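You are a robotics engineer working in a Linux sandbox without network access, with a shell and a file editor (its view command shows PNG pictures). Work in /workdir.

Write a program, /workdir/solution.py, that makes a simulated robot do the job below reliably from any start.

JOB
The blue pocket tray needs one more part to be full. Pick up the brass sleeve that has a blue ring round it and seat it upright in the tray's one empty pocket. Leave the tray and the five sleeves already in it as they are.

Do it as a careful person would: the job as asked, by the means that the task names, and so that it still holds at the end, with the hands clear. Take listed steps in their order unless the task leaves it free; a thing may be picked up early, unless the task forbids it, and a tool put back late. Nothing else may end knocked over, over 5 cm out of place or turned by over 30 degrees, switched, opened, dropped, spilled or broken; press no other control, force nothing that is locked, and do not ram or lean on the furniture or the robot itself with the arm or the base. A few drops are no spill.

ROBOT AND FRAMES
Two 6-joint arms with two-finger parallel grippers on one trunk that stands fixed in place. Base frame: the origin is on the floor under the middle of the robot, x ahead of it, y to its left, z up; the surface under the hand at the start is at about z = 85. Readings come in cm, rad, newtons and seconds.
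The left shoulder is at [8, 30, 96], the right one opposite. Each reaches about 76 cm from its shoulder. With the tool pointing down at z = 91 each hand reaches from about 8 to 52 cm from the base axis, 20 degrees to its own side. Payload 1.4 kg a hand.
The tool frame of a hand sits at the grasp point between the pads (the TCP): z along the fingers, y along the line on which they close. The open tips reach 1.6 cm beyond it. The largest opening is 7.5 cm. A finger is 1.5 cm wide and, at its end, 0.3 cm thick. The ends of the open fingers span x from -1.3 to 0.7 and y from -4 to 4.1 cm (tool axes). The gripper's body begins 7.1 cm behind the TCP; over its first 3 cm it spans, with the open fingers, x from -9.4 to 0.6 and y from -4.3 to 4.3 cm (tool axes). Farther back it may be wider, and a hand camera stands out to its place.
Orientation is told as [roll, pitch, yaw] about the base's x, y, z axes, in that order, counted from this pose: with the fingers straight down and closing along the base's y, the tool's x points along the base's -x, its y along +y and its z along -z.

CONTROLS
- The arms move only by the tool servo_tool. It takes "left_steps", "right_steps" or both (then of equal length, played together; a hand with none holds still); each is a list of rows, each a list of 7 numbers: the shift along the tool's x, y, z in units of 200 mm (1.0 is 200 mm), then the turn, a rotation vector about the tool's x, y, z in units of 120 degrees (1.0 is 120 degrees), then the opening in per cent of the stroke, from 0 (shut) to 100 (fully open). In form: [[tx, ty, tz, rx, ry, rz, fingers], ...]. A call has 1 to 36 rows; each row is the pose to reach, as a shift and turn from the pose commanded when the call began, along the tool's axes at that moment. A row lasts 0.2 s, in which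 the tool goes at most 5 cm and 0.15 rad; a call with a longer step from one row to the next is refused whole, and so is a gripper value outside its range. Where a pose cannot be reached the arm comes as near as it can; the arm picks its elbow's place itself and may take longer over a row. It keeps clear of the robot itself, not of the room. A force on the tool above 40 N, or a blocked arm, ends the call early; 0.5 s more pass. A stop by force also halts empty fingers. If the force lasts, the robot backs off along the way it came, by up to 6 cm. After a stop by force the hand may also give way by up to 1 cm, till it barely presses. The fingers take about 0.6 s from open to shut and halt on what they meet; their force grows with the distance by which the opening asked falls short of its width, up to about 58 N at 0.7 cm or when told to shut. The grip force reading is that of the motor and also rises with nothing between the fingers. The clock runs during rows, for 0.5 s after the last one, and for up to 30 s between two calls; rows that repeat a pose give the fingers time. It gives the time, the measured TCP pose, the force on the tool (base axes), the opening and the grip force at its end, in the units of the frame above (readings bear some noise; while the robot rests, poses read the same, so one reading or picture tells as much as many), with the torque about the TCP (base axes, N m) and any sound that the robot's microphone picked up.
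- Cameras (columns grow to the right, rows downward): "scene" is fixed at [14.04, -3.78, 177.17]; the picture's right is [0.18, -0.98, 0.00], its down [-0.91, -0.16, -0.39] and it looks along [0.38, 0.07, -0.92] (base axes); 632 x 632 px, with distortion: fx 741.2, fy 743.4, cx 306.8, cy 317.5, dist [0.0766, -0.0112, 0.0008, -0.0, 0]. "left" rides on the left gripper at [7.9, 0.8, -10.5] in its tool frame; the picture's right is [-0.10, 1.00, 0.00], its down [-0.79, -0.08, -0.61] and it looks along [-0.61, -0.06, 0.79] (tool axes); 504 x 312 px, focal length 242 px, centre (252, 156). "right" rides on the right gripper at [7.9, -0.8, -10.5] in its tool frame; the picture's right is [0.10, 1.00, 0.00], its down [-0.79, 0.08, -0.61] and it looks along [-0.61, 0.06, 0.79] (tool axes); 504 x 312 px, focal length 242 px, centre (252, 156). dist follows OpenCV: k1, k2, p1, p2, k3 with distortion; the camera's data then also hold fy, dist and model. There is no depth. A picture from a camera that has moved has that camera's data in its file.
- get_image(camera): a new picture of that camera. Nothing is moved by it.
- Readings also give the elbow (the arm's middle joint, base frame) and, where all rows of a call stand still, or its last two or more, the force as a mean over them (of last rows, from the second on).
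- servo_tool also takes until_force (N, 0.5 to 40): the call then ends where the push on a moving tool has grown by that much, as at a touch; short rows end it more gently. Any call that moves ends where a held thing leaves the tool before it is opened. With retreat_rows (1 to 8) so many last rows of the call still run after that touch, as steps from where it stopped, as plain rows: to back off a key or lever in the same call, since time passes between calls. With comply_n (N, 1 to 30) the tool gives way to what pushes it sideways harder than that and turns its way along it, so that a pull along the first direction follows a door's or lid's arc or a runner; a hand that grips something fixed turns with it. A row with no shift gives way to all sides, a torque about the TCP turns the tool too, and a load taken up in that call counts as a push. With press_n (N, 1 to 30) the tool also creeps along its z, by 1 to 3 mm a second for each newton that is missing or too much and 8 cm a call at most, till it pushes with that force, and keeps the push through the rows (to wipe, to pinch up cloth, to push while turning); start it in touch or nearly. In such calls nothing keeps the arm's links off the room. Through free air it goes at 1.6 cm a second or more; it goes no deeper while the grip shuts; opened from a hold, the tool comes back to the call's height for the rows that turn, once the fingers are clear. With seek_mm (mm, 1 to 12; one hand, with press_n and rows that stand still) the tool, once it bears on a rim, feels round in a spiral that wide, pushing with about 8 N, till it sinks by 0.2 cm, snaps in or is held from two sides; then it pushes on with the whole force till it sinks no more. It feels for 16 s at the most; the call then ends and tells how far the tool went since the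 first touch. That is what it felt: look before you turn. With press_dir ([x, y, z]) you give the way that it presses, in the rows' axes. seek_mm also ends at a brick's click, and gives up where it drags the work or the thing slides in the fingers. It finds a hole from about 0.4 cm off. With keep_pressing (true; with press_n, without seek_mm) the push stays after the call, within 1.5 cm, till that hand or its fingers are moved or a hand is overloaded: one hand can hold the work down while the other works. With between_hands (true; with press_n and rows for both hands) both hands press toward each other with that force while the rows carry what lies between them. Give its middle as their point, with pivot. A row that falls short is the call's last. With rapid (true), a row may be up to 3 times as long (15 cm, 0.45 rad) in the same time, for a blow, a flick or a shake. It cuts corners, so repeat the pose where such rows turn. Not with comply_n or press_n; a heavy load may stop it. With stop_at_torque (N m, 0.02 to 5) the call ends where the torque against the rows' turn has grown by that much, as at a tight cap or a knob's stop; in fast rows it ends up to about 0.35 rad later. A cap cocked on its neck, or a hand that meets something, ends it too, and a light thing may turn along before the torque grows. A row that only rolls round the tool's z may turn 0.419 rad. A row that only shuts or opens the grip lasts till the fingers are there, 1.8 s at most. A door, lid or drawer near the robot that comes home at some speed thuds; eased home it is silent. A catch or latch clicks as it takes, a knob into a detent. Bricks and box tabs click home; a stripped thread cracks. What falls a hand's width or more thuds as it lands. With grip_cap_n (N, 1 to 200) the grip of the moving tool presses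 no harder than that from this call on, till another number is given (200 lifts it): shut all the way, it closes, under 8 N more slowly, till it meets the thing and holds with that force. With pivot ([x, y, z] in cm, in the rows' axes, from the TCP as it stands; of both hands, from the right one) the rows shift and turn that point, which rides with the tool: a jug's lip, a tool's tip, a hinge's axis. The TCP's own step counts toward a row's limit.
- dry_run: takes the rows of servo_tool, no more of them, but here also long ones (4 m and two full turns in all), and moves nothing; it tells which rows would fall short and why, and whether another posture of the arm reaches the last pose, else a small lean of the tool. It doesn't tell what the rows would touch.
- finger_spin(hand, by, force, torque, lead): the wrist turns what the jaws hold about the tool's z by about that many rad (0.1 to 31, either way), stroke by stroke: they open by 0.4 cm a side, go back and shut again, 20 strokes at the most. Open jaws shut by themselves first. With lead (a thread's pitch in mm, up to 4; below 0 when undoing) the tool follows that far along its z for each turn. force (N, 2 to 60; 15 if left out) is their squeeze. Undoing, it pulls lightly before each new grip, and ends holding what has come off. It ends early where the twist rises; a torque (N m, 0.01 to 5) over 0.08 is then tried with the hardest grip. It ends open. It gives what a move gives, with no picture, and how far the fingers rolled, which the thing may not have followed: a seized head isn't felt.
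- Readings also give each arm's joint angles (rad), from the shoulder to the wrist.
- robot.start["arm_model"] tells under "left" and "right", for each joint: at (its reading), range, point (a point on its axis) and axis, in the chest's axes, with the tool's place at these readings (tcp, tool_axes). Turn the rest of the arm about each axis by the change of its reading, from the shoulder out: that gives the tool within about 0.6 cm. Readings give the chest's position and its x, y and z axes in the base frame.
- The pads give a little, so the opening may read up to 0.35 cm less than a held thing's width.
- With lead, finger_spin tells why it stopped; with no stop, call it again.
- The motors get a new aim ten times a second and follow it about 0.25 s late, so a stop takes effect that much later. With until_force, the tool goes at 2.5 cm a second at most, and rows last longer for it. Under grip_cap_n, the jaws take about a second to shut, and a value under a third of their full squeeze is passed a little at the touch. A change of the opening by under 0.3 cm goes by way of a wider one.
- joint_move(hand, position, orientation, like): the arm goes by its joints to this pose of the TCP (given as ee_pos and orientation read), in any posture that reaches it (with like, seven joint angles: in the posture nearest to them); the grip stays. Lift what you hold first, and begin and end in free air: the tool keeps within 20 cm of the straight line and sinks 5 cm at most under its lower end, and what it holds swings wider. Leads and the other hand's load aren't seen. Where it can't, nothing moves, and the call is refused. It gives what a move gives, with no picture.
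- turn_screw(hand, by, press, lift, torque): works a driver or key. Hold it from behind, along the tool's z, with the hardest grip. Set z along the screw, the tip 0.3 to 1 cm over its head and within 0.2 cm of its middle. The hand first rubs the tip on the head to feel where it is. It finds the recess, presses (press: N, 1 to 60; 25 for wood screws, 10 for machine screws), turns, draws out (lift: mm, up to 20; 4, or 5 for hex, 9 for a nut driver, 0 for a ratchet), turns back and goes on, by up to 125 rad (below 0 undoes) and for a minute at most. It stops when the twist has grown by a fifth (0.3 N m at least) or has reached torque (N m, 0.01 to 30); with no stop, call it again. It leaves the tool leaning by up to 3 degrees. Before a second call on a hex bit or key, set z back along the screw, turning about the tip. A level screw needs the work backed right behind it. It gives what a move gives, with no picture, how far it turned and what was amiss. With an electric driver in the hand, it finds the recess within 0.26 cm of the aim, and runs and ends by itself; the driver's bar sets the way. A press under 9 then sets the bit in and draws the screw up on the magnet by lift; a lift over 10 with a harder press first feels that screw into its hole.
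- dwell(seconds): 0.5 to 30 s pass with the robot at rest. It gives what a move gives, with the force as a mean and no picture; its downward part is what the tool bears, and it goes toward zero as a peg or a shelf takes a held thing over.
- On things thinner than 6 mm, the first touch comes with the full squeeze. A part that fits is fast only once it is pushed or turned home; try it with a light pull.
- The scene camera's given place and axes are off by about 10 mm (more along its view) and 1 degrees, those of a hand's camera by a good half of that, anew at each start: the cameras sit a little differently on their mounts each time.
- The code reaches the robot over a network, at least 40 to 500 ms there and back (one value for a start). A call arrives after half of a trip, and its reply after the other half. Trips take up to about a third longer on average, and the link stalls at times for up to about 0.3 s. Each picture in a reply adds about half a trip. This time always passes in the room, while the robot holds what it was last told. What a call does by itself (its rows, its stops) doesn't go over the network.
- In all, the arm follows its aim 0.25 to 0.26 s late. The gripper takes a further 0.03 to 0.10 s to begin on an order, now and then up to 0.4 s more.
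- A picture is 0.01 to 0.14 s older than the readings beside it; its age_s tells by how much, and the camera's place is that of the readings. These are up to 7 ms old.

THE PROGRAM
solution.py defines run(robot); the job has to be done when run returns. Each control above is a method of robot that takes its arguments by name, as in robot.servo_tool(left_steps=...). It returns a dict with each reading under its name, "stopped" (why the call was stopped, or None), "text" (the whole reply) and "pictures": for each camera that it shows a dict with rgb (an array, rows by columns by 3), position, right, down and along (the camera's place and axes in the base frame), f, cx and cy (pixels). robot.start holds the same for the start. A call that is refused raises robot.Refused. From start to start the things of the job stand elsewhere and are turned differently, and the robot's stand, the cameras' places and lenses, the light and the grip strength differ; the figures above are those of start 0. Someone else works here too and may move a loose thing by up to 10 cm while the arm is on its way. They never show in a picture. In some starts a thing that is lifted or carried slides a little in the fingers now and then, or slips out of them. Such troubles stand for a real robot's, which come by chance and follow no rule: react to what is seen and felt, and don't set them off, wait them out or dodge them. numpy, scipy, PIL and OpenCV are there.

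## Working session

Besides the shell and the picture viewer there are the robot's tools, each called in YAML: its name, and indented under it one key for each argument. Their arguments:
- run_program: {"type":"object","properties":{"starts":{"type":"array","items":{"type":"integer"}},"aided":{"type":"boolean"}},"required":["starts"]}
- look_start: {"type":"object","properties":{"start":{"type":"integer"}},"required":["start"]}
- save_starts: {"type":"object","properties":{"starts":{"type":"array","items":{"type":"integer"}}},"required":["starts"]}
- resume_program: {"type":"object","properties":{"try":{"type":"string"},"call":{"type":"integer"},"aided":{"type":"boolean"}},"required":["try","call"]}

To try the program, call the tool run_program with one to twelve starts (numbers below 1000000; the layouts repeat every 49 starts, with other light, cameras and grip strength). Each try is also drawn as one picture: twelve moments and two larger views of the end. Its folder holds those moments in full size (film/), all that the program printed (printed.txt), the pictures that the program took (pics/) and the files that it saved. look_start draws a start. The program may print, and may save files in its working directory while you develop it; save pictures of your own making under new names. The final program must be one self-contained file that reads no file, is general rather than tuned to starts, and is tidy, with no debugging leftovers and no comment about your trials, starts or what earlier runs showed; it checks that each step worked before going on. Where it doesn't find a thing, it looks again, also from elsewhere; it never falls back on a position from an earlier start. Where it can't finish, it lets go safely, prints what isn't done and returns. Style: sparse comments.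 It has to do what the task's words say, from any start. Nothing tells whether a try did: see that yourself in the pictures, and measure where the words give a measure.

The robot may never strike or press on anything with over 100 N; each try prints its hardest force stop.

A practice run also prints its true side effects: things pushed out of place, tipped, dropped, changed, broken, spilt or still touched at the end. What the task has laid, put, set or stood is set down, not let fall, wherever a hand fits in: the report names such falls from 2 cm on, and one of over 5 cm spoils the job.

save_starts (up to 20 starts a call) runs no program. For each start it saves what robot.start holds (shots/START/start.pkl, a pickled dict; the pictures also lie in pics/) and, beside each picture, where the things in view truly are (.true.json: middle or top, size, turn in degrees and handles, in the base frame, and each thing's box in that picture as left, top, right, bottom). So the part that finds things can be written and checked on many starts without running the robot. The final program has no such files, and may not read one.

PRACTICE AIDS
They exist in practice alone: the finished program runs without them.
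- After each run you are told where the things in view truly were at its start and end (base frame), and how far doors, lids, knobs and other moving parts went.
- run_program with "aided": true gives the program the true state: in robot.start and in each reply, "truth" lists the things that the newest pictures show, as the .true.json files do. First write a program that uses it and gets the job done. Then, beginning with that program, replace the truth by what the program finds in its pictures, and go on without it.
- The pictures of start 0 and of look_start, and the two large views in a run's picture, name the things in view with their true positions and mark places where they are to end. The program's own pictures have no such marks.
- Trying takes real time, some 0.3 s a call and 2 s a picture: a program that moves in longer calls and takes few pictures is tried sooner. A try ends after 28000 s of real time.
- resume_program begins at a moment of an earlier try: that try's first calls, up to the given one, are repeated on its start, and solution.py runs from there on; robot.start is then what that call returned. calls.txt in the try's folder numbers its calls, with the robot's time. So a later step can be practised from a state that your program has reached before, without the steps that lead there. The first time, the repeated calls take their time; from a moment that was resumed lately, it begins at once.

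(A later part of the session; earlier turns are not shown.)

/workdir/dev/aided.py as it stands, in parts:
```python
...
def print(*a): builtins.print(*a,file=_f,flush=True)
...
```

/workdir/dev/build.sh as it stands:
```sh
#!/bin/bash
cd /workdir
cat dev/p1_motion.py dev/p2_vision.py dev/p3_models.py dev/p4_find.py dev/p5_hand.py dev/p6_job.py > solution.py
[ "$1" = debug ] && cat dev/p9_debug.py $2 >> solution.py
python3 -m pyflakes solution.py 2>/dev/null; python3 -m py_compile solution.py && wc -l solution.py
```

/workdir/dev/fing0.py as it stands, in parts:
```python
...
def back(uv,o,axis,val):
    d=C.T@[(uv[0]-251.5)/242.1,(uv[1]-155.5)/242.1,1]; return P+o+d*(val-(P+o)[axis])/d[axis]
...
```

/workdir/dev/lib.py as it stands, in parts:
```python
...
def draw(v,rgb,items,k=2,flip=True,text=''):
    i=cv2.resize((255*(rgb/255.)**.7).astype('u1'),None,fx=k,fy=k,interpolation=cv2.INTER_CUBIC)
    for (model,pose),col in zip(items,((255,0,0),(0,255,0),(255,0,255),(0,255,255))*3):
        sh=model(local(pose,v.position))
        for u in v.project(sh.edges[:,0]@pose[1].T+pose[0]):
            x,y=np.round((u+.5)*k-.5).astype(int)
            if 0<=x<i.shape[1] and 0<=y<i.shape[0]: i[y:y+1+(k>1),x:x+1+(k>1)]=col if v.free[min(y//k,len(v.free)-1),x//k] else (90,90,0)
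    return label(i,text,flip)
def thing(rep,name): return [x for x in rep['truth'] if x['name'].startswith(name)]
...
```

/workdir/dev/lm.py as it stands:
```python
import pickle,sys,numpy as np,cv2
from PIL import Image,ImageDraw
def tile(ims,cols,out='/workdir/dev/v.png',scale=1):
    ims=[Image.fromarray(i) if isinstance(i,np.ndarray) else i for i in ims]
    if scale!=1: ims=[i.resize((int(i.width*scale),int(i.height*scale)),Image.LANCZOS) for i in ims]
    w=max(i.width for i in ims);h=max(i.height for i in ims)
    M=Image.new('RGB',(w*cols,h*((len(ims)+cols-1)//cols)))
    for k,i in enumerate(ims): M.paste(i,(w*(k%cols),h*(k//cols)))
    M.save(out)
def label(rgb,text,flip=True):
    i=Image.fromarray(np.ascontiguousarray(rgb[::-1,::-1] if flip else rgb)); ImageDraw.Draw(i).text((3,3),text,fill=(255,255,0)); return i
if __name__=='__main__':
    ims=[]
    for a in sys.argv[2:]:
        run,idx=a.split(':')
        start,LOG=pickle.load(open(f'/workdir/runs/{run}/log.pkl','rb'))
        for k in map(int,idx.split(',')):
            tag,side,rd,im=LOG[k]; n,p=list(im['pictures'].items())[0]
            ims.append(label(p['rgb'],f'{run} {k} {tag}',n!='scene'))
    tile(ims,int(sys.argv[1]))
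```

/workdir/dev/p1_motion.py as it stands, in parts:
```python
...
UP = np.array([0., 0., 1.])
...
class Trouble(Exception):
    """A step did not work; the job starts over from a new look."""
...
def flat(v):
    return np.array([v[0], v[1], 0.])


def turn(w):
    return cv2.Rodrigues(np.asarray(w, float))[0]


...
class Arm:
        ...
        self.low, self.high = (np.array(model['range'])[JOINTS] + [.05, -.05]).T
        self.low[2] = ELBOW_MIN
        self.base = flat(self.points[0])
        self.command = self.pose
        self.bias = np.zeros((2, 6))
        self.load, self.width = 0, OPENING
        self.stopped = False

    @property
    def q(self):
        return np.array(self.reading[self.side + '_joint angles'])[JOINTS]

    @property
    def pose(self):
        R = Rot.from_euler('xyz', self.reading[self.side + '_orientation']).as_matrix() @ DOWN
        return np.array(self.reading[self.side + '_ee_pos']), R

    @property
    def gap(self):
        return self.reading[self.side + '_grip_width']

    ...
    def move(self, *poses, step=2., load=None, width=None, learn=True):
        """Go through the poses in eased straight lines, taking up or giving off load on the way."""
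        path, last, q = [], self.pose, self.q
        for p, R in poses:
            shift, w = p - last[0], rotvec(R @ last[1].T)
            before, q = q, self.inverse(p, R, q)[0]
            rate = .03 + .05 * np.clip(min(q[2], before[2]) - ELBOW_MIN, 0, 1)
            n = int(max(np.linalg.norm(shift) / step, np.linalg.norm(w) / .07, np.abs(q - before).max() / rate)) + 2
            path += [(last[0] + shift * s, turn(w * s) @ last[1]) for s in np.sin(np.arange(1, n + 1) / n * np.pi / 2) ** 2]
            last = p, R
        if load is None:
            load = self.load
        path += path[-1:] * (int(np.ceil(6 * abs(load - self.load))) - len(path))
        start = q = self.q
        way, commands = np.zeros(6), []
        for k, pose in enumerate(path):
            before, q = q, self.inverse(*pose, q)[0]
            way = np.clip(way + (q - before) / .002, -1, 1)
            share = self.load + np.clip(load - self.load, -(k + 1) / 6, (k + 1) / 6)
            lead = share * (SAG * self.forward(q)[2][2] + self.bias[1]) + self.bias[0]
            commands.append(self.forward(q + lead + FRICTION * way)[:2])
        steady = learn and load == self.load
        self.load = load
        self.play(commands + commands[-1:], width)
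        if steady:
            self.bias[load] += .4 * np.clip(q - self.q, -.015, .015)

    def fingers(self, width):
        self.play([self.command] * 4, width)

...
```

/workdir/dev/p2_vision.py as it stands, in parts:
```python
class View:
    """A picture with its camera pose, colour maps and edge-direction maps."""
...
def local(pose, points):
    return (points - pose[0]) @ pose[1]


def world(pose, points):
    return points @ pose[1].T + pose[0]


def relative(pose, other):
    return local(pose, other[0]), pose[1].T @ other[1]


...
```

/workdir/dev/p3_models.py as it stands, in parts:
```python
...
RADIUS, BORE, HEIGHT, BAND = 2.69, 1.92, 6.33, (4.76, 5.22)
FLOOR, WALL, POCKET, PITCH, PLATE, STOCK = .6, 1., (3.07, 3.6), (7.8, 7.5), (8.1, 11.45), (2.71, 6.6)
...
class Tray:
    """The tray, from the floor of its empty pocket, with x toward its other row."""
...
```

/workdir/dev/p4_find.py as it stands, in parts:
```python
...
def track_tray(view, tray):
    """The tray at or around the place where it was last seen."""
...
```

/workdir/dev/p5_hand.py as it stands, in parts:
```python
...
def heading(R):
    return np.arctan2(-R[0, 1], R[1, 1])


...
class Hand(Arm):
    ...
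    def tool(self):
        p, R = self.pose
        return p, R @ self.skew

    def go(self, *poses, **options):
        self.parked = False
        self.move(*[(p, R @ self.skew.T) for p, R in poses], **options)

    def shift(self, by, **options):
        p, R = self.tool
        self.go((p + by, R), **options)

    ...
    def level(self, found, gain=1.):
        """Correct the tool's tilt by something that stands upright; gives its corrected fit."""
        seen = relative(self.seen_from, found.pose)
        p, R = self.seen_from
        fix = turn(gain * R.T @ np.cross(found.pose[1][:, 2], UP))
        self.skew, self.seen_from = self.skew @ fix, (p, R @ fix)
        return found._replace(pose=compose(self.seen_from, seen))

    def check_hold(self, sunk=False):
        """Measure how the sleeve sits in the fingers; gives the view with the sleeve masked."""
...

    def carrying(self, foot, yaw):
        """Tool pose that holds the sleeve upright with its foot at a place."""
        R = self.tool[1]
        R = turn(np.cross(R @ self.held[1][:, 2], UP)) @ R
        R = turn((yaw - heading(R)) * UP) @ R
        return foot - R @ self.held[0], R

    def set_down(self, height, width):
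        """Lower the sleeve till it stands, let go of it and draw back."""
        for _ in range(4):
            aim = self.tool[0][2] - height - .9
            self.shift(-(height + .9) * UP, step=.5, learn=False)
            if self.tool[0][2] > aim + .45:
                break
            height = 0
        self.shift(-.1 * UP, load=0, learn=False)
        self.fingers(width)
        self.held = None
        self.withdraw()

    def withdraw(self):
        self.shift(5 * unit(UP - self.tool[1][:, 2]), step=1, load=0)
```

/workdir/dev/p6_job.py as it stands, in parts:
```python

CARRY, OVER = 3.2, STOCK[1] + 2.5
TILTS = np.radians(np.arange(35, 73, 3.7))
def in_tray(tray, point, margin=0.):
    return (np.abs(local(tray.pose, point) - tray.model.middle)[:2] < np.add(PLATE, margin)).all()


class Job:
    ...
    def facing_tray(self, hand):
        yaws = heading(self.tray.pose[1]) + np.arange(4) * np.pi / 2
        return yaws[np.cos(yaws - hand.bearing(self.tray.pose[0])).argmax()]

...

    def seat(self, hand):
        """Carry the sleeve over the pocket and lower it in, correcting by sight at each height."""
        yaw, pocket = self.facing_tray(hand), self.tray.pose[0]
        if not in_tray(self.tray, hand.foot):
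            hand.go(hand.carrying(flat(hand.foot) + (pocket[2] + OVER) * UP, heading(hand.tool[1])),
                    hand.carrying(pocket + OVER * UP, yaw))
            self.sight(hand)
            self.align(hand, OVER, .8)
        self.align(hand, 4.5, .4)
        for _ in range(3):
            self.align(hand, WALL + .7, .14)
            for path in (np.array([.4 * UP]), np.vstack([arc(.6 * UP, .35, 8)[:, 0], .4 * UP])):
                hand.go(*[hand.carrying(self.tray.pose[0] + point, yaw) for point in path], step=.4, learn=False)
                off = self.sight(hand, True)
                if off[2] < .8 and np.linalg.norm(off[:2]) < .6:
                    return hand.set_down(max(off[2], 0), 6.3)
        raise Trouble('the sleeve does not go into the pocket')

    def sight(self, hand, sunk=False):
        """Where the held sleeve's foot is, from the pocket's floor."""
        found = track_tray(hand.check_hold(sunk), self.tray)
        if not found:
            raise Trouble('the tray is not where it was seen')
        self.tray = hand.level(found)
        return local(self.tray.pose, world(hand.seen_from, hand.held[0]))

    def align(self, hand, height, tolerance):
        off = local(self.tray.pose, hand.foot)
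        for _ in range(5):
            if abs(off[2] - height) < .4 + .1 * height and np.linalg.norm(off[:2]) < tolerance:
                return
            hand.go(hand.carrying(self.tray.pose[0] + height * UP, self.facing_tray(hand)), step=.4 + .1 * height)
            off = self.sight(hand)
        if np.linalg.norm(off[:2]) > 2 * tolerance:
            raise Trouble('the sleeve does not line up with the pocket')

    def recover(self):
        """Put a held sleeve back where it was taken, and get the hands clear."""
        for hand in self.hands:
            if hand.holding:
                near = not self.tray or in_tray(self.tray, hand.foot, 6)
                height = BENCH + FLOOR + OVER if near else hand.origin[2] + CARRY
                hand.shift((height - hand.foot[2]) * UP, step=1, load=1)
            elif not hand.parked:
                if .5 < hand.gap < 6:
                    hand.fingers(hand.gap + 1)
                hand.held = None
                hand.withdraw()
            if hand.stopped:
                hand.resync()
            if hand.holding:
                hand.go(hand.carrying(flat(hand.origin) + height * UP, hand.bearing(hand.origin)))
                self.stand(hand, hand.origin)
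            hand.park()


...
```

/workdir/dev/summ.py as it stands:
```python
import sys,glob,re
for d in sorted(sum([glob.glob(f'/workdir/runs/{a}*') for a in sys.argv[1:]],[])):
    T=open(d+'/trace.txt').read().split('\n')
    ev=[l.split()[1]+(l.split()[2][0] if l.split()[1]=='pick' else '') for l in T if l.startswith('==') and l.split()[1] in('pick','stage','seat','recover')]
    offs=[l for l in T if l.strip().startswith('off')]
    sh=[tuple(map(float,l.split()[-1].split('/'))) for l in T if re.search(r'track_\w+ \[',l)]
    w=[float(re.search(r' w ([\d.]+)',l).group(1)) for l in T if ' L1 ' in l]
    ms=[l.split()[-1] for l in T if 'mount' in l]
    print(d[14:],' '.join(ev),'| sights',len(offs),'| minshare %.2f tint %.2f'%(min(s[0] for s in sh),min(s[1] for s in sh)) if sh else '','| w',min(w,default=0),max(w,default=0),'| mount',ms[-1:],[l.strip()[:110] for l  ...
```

```bash
cd /workdir; python3 dev/summ.py 015; for s in 495 501 499; do echo; echo $s; sed -n '/== seat/,/set_down/p' runs/015_start$s/trace.txt | grep -v 'track_\|#' | cut -c1-105; done
```

```text
015_start490 pickr stage pickl seat | sights 6 | minshare 0.83 tint 0.58 | w 5.3 5.3 | mount ['0.87'] []
015_start491 pickl seat | sights 4 | minshare 0.82 tint 0.62 | w 5.33 5.33 | mount ['0.86'] []
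015_start493 pickr stage pickl seat | sights 4 | minshare 0.80 tint 0.61 | w 5.3 5.35 | mount ['0.86'] []
015_start495 pickr stage pickl seat | sights 12 | minshare 0.81 tint 0.62 | w 5.3 5.34 | mount ['0.85'] []
015_start496 pickr stage pickl seat | sights 4 | minshare 0.76 tint 0.62 | w 5.32 5.37 | mount ['0.89'] []
015_start497 pickl stage pickl seat | sights 4 | minshare 0.83 tint 0.61 | w 5.38 5.39 | mount ['0.89'] []
015_start498 pickr stage pickl seat | sights 5 | minshare 0.82 tint 0.62 | w 5.32 5.4 | mount ['0.88'] []
015_start499 pickl seat | sights 8 | minshare 0.82 tint 0.64 | w 5.35 5.35 | mount ['0.9'] []
015_start500 pickr stage pickl seat | sights 4 | minshare 0.75 tint 0.63 | w 5.31 5.35 | mount ['0.86'] []
015_start501 pickl seat | sights 11 | minshare 0.83 tint 0.61 | w 5.31 5.31 | mount ['0.89'] []

495
== seat left
  mv l t102 [52.67 15.42 98.94] tilt 39 err [-0.01 -0.08 -0.35] rot 0.6 q3 1.38 w 5.3 L1 skew [ 1. -0. -0
      off [-0.01  0.13  8.2 ] held [3.23 0.03 3.77] lean 1.8
  mv l t104 [52.82 15.18 94.91] tilt 37 err [-0.21 -0.07  0.06] rot 0.1 q3 1.45 w 5.3 L1 skew [ 1. -0. -0
      off [-0.16  0.18  4.75] held [3.17 0.02 3.65] lean 2.1
  mv l t108 [52.96 14.93 91.92] tilt 35 err [-0.11  0.12 -0.2 ] rot 0.2 q3 1.48 w 5.3 L1 skew [ 1. -0. -0
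      off [-0.2  -0.05  1.5 ] held [3.18 0.05 3.64] lean 0.1
  mv l t110 [53.06 15.1  91.92] tilt 35 err [-0.05 -0.03 -0.04] rot 0.1 q3 1.46 w 5.3 L1 skew [ 2. -1. -0
      off [-0.05 -0.03  1.69] held [3.18 0.05 3.63] lean 0.0
  mv l t113 [53.07 15.1  90.64] tilt 35 err [ 0.24 -0.1   0.56] rot 0.7 q3 1.49 w 5.3 L1 skew [ 2. -0. -0
      off [ 0.28 -0.1   1.02] held [3.2  0.05 3.62] lean 0.6
  mv l t119 [53.06 15.08 90.6 ] tilt 35 err [ 0.26 -0.09  0.65] rot 0.9 q3 1.49 w 5.3 L1 skew [ 2. -1. -0
      off [0.33 0.14 1.05] held [3.23 0.06 3.58] lean 0.8
  mv l t121 [53.07 14.81 91.9 ] tilt 35 err [ 0.07 -0.1   0.17] rot 0.4 q3 1.46 w 5.3 L1 skew [ 2. -1. -0
      off [ 0.19 -0.14  1.81] held [3.17 0.04 3.62] lean 0.6
  mv l t123 [53.   14.85 91.94] tilt 35 err [ 0.14 -0.03  0.15] rot 0.3 q3 1.44 w 5.3 L1 skew [ 2. -1. -0
      off [ 0.08 -0.27  1.91] held [3.17 0.04 3.61] lean 0.3
  mv l t125 [53.07 15.1  91.9 ] tilt 34 err [-0.11  0.07 -0.21] rot 0.3 q3 1.46 w 5.3 L1 skew [ 2. -1. -0
      off [-0.13  0.07  1.43] held [3.18 0.04 3.64] lean 0.6
  mv l t128 [53.06 15.14 91.98] tilt 35 err [-0.04 -0.11 -0.2 ] rot 0.4 q3 1.46 w 5.3 L1 skew [ 2. -0. -0
      off [0.01 0.18 1.48] held [3.18 0.04 3.64] lean 0.4
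  mv l t130 [52.99 14.92 92.  ] tilt 35 err [-0.02  0.   -0.24] rot 0.4 q3 1.46 w 5.3 L1 skew [ 2. -0. -0
      off [-0.03  0.05  1.49] held [3.18 0.05 3.64] lean 0.4
  mv l t132 [52.95 14.87 90.7 ] tilt 35 err [0.01 0.01 0.28] rot 0.1 q3 1.49 w 5.3 L1 skew [ 1. -0. -0.]
      off [-0.    0.02  0.74] held [3.17 0.04 3.65] lean 0.1
== set_down 0.7422869004638973 6.3

501
== seat left
  mv l t51 [60.63 21.27 99.23] tilt 48 err [-0.04  0.23 -0.52] rot 0.6 q3 1.31 w 5.31 L1 skew [-2.  2.  1
      off [0.1  0.28 7.33] held [3.5  0.02 3.4 ] lean 0.4
  mv l t54 [ 60.51  21.22 100.5 ] tilt 48 err [-0.05 -0.3  -0.19] rot 0.3 q3 1.25 w 5.31 L1 skew [-2.  2.
      off [ 0.04 -0.04  8.95] held [3.47 0.01 3.37] lean 0.7
  mv l t57 [60.51 20.96 95.84] tilt 47 err [0.06 0.07 0.18] rot 0.3 q3 1.39 w 5.31 L1 skew [-2.  2.  1.]
      off [ 0.02 -0.17  4.83] held [3.47 0.   3.32] lean 0.9
  mv l t60 [60.65 21.17 92.87] tilt 47 err [ 0.1  -0.08  0.11] rot 0.5 q3 1.45 w 5.31 L1 skew [-2.  2.  1
      off [ 0.18 -0.14  1.77] held [3.47 0.02 3.33] lean 0.5
  mv l t62 [60.65 21.2  92.89] tilt 47 err [0.07 0.08 0.19] rot 0.1 q3 1.44 w 5.31 L1 skew [-2.  2.  1.]
      off [0.09 0.05 1.86] held [3.47 0.01 3.32] lean 0.2
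  mv l t65 [60.68 21.2  91.6 ] tilt 46 err [ 0.23 -0.03  0.52] rot 0.6 q3 1.47 w 5.31 L1 skew [-2.  2.  1
      off [ 0.21 -0.01  0.97] held [3.54 0.01 3.24] lean 0.5
  mv l t70 [60.76 21.16 91.52] tilt 46 err [ 0.1  -0.17  0.61] rot 0.8 q3 1.48 w 5.31 L1 skew [-2.  2.  1
      off [ 0.2  -0.    0.96] held [3.55 0.01 3.24] lean 0.6
  mv l t73 [60.73 20.95 92.88] tilt 47 err [ 0.03 -0.02 -0.03] rot 0.2 q3 1.44 w 5.31 L1 skew [-2.  2.  1
      off [ 0.15 -0.01  1.55] held [3.46 0.02 3.32] lean 0.4
  mv l t75 [60.65 20.92 92.97] tilt 46 err [ 0.08 -0.03 -0.02] rot 0.3 q3 1.44 w 5.31 L1 skew [-2.  2.  1
      off [ 0.15 -0.02  1.68] held [3.46 0.01 3.32] lean 0.3
  mv l t77 [60.64 20.9  92.93] tilt 46 err [-0.01  0.13 -0.09] rot 0.2 q3 1.44 w 5.31 L1 skew [-2.  2.  1
      off [-0.06 -0.09  1.6 ] held [3.46 0.01 3.31] lean 0.2
  mv l t79 [60.71 21.12 91.62] tilt 46 err [ 0.04 -0.03  0.18] rot 0.1 q3 1.46 w 5.31 L1 skew [-2.  2.  1
      off [-0.05 -0.12  0.6 ] held [3.53 0.   3.24] lean 0.2
== set_down 0.603026338334139 6.3

499
== seat left
  mv l t48 [50.57 29.48 99.42] tilt 39 err [ 0.21  0.04 -0.05] rot 0.2 q3 1.61 w 5.35 L1 skew [ 3.  4. -1
      off [ 0.25 -0.6   8.37] held [ 2.58 -0.05  3.53] lean 0.9
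  mv l t52 [50.6  30.06 95.49] tilt 38 err [ 0.01  0.18 -0.11] rot 0.3 q3 1.75 w 5.35 L1 skew [ 3.  4. -2
      off [0.09 0.13 4.38] held [ 2.56 -0.05  3.53] lean 0.6
  mv l t55 [50.57 30.09 92.7 ] tilt 38 err [ 0.1  -0.09  0.01] rot 0.3 q3 1.82 w 5.35 L1 skew [ 3.  3. -2
      off [0.06 0.2  1.73] held [ 2.56 -0.04  3.52] lean 0.5
  mv l t57 [50.58 29.82 92.67] tilt 38 err [ 0.17 -0.08  0.14] rot 0.4 q3 1.82 w 5.35 L1 skew [ 3.  3. -2
      off [ 0.14 -0.04  1.67] held [ 2.56 -0.03  3.52] lean 0.2
  mv l t60 [50.6  29.79 92.78] tilt 38 err [-0.15  0.04 -0.22] rot 0.3 q3 1.83 w 5.35 L1 skew [ 3.  4. -2
      off [-0.22 -0.1   1.48] held [ 2.56 -0.03  3.52] lean 0.3
  mv l t62 [50.61 29.91 92.77] tilt 38 err [ 0.01 -0.03 -0.03] rot 0.1 q3 1.82 w 5.35 L1 skew [ 3.  4. -1
      off [ 0.01 -0.18  1.74] held [ 2.56 -0.03  3.52] lean 0.2
  mv l t65 [50.61 30.06 92.76] tilt 38 err [0.11 0.14 0.06] rot 0.3 q3 1.81 w 5.35 L1 skew [ 3.  3. -2.]
      off [0.11 0.11 1.85] held [ 2.56 -0.04  3.52] lean 0.3
  mv l t68 [50.58 30.1  91.43] tilt 38 err [ 0.03 -0.23 -0.02] rot 0.1 q3 1.85 w 5.35 L1 skew [ 3.  4. -2
      off [0.03 0.03 0.42] held [ 2.55 -0.04  3.53] lean 0.1
== set_down 0.42186502480084687 6.3
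```

```bash
cd /workdir; cat > dev/ev.py <<'E'
exec(open('/workdir/dev/lib.py').read())
import json
for d in sorted(sum([glob.glob(f'/workdir/runs/{a}*') for a in sys.argv[1:]],[])):
    start,LOG=pickle.load(open(d+'/log.pkl','rb')); n=int(d.split('start')[1])%49
    s={'truth':json.load(open(f'/workdir/shots/{n}/pics/000_scene.true.json'))['things']}
    c=np.array(thing(s,'blue')[0]['centre']); pk=np.array(thing(s,'front middle')[0]['top'])
    prev=None; out=[]; first=None; lastfree=None; trays=[]
    for k,e in enumerate(LOG):
        if e['cam']=='scene': continue
        trays+=[np.linalg.norm((f[2][0][0]-pk)[:2]) for f in e['fits'] if f[0]=='track_tray' and f[2]]
        F=[f for f in e['fits'] if 'sleeve' in f[0] and f[2]]
        if not F: continue
        cam,pose=F[0][1],F[0][2][0]; gap=e['reading'][e['cam']+'_grip_width']
        if gap<6:
            if first is None and lastfree is not None: first=np.linalg.norm((lastfree-c)[:2])
            r=relative(cam,(world(pose,4.3*UP),pose[1]))
            if prev is not None:
                dt=np.linalg.norm(r[0]-prev[0]); da=np.degrees(np.linalg.norm(np.cross(r[1][:,2],prev[1][:,2])))
                if dt>.2 or da>1.5: out.append(f'#{k}:{dt:.2f}cm/{da:.1f}deg')
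            prev=r
        else: prev=None; lastfree=pose[0]
    print(d[14:],'pick off %.1f'%(first or -1),'tray off %.1f'%max(trays,default=-1),out)
E
python3 dev/ev.py 014 015
```

```text
014_start149 pick off 0.4 tray off 0.7 []
014_start182 pick off 0.5 tray off 0.7 []
014_start53 pick off 0.5 tray off 0.7 ['#20:0.28cm/0.1deg']
014_start61 pick off 0.4 tray off 0.5 []
015_start490 pick off 0.6 tray off 1.6 ['#19:0.37cm/3.1deg', '#20:1.02cm/5.1deg']
015_start491 pick off 0.5 tray off 0.8 []
015_start493 pick off 1.1 tray off 0.5 []
015_start495 pick off 0.7 tray off 1.0 ['#20:0.46cm/2.0deg', '#21:0.21cm/1.9deg']
015_start496 pick off 1.0 tray off 0.5 []
015_start497 pick off 0.9 tray off 1.1 []
015_start498 pick off 0.9 tray off 1.2 []
015_start499 pick off 1.0 tray off 1.1 []
015_start500 pick off 0.4 tray off 0.7 ['#22:0.25cm/1.8deg']
015_start501 pick off 0.7 tray off 0.8 ['#10:0.47cm/0.5deg']
```

```bash
cd /workdir; sed -n '/#17 /,/set_down/p' runs/015_start490/trace.txt | cut -c1-115; cat > dev/show.py <<'E'
exec(open('/workdir/dev/lib.py').read())
ims=[]
for a in sys.argv[2:]:
    run,idx=a.split(':'); start,LOG=pickle.load(open(glob.glob(f'/workdir/runs/{run}')[0]+'/log.pkl','rb'))
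    for k in map(int,idx.split(',')):
        e=LOG[k]; F=[f for f in e['fits'] if f[2]]
        v=View(e['pic'],F[0][1] if F else None)
        ims.append(draw(v,e['pic']['rgb'],[(sleeve_model if f[2][3] is None else Tray(round(-f[2][3][1]/7.5)),f[2][0]) for f in F],1,e['cam']!='scene',f'{run} {k}'))
tile(ims,int(sys.argv[1]))
E
python3 dev/show.py 3 015_start490:18,19,20,21 015_start495:19,20
```

```text
    #17 c43 left
      track_sleeve [ 48.09 -10.05  85.91] lean 0.3 yaw -1 0.97/0.97
    #18 c45 left
      track_sleeve [ 48.16 -10.01  85.91] lean 0.0 yaw 0 0.98/0.96
  mv l t99 [ 48.34 -10.15  93.47] tilt 39 err [ 0.13 -0.15  0.35] rot 0.7 q3 0.94 w 5.3 L1 skew [-1.  3.  0.]
    #19 c47 left
      track_sleeve [ 48.49 -10.3   89.09] lean 3.8 yaw 0 0.96/0.97
== seat left
  mv l t111 [45.42 14.02 99.74] tilt 36 err [ 0.22 -0.2  -0.2 ] rot 0.6 q3 1.60 w 5.3 L1 skew [-1.  3.  0.]
    #20 c50 left
      track_sleeve [45.59 13.73 93.8 ] lean 5.1 yaw 42 0.96/0.98
      track_tray [45.08 14.46 86.31] lean 1.0 yaw -1 0.89/0.94
      off [ 0.41 -0.79  7.48] held [3.08 0.02 4.86] lean 5.8
  mv l t114 [ 45.78  14.57 101.14] tilt 30 err [-0.03 -0.04 -0.01] rot 0.3 q3 1.40 w 5.3 L1 skew [-2.  3.  0.]
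    #21 c52 left
      track_sleeve [45.24 14.51 95.43] lean 0.3 yaw 42 0.98/0.99
      track_tray [45.22 14.56 86.14] lean 0.3 yaw -1 0.88/0.94
      off [-0.02 -0.07  9.29] held [3.07 0.02 4.86] lean 0.4
  mv l t118 [45.8  14.59 96.36] tilt 30 err [ 0.01 -0.03  0.01] rot 0.1 q3 1.59 w 5.3 L1 skew [-2.  2.  1.]
    #22 c54 left
      track_sleeve [45.3  14.56 90.66] lean 0.2 yaw 42 0.99/0.96
      track_tray [45.31 14.61 86.14] lean 0.1 yaw -1 0.91/0.93
      off [-0.01 -0.05  4.52] held [3.06 0.03 4.88] lean 0.2
  mv l t121 [45.8  14.61 93.58] tilt 30 err [-0.04 -0.12 -0.05] rot 0.3 q3 1.69 w 5.3 L1 skew [-2.  2.  1.]
    #23 c56 left
      track_sleeve [45.18 14.49 87.86] lean 0.1 yaw 42 0.92/0.91
      track_tray [45.29 14.62 86.16] lean 0.1 yaw -1 0.92/0.94
      off [-0.11 -0.14  1.7 ] held [3.08 0.04 4.84] lean 0.1
  mv l t124 [45.84 14.61 93.58] tilt 30 err [-0.01  0.1  -0.19] rot 0.5 q3 1.68 w 5.3 L1 skew [-2.  2.  1.]
    #24 c58 left
      track_sleeve [45.22 14.71 87.69] lean 0.5 yaw 42 0.98/0.91
      track_tray [45.31 14.61 86.17] lean 0.0 yaw -1 0.95/0.93
      off [-0.09  0.1   1.53] held [3.09 0.04 4.86] lean 0.5
  mv l t127 [45.83 14.59 92.3 ] tilt 30 err [ 0.07 -0.15  0.07] rot 0.3 q3 1.72 w 5.3 L1 skew [-2.  2.  1.]
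    #25 c60 left
      track_sleeve [45.43 14.44 86.67] lean 0.4 yaw 41 0.98/0.87
      track_tray [45.24 14.41 86.18] lean 0.1 yaw -1 0.93/0.97
      off [0.18 0.04 0.5 ] held [3.04 0.02 4.9 ] lean 0.5
== set_down 0.49802053216865816 6.3
```

View /workdir/dev/v.png

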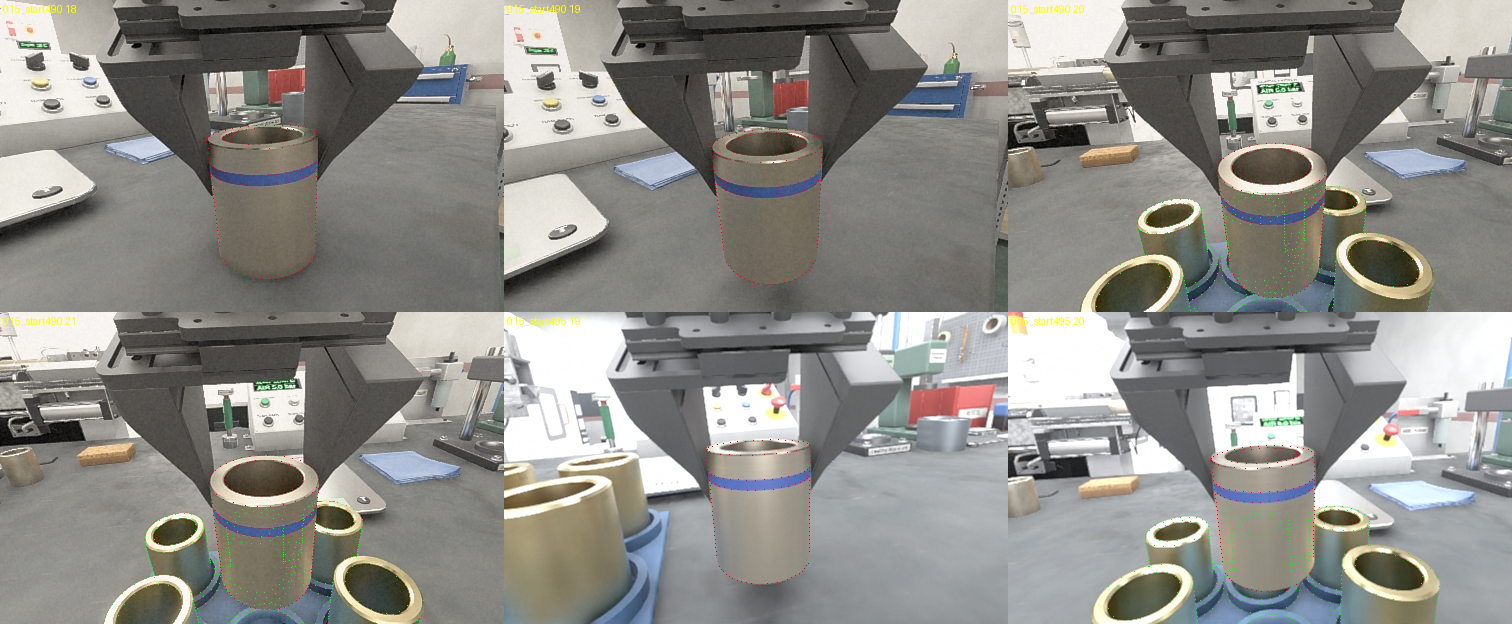

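```bash
cd /workdir; python3 - <<'E'
p='dev/p1_motion.py'; s=open(p).read()
s=s.replace("""        steady = learn and load == self.load
""","").replace("        if steady:\n","        if learn:\n").replace("        start = q = self.q\n        way, commands = np.zeros(6), []","        q, way, commands = self.q, np.zeros(6), []")
open(p,'w').write(s)
p='dev/p5_hand.py'; s=open(p).read()
a=s.index("    def set_down("); b=s.index("    def withdraw(")
s=s[:a]+'''    def set_down(self, height, width):
        """Lower the sleeve till the hand is held back by it, let go and draw back."""
        for drop in (height + .6, .9, .9, .9):
            aim = self.tool[0][2] - drop
            self.shift(-drop * UP, step=.5, learn=False)
            if self.tool[0][2] > aim + .45:
                break
        self.shift(-.1 * UP, load=0, learn=False)
        self.fingers(width)
        self.held = None
        self.withdraw()

'''+s[b:]
s=s.replace("""    def carrying(self""","""    @property
    def grip_height(self):
        return -self.held[0] @ self.held[1][:, 2]

    def carrying(self""")
open(p,'w').write(s)
p='dev/p6_job.py'; s=open(p).read()
a=s.index("    def seat("); b=s.index("    def recover(")
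s=s[:a]+'''    def seat(self, hand):
        """Carry the sleeve over the pocket and lower it in, correcting by sight at each height."""
        yaw, pocket = self.facing_tray(hand), self.tray.pose[0]
        if not in_tray(self.tray, hand.foot):
            gate = local(self.tray.pose, hand.foot)
            gate[:2] *= min(1, 18 / np.linalg.norm(gate[:2]))
            half = (yaw + heading(hand.tool[1])) / 2
            hand.go(*[hand.carrying(world(self.tray.pose, np.r_[gate[:2], z]), half) for z in (CARRY, OVER)])
            hand.check_hold()
            if hand.grip_height > HEIGHT - .2:
                raise Trouble('the sleeve has slid too far in the fingers')
            hand.go(hand.carrying(pocket + OVER * UP, yaw))
            self.sight(hand)
            self.align(hand, OVER * UP, .9)
        self.align(hand, 4.5 * UP, .5)
        aim = np.array([-.12, 0, 0]) @ turn(yaw * UP).T @ self.tray.pose[1]     # pressed, the hand yields forward
        for _ in range(5):
            self.align(hand, aim + (WALL + .7) * UP, .15)
            hand.go(hand.carrying(world(self.tray.pose, aim + .3 * UP), yaw), step=.4, learn=False)
            off = self.sight(hand, True)
            if off[2] < .8 and np.linalg.norm(off[:2]) < .6:
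                return hand.set_down(max(off[2], 0), 6.3)
            aim = np.clip(aim - .3 * flat(off), -.25, .25)
        raise Trouble('the sleeve does not go into the pocket')

    def sight(self, hand, sunk=False):
        """Where the held sleeve's foot is, from the pocket's floor."""
        found = track_tray(hand.check_hold(sunk), self.tray)
        if not found:
            raise Trouble('the tray is not where it was seen')
        self.tray = hand.level(found)
        return local(self.tray.pose, world(hand.seen_from, hand.held[0]))

    def align(self, hand, aim, tolerance):
        miss = local(self.tray.pose, hand.foot) - aim
        for _ in range(5):
            if abs(miss[2]) < .35 + .2 * aim[2] and np.linalg.norm(miss[:2]) < tolerance:
                return
            hand.go(hand.carrying(world(self.tray.pose, aim), self.facing_tray(hand)), step=.4 + .1 * aim[2])
            miss = self.sight(hand) - aim
        if np.linalg.norm(miss[:2]) > 2 * tolerance:
            raise Trouble('the sleeve does not line up with the pocket')

'''+s[b:]
s=s.replace("CARRY, OVER = 3.2, STOCK[1] + 2.5","CARRY, OVER = 3.2, STOCK[1] + 2.7")
open(p,'w').write(s)
E
dev/build.sh debug
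```

```text
1012 solution.py
```

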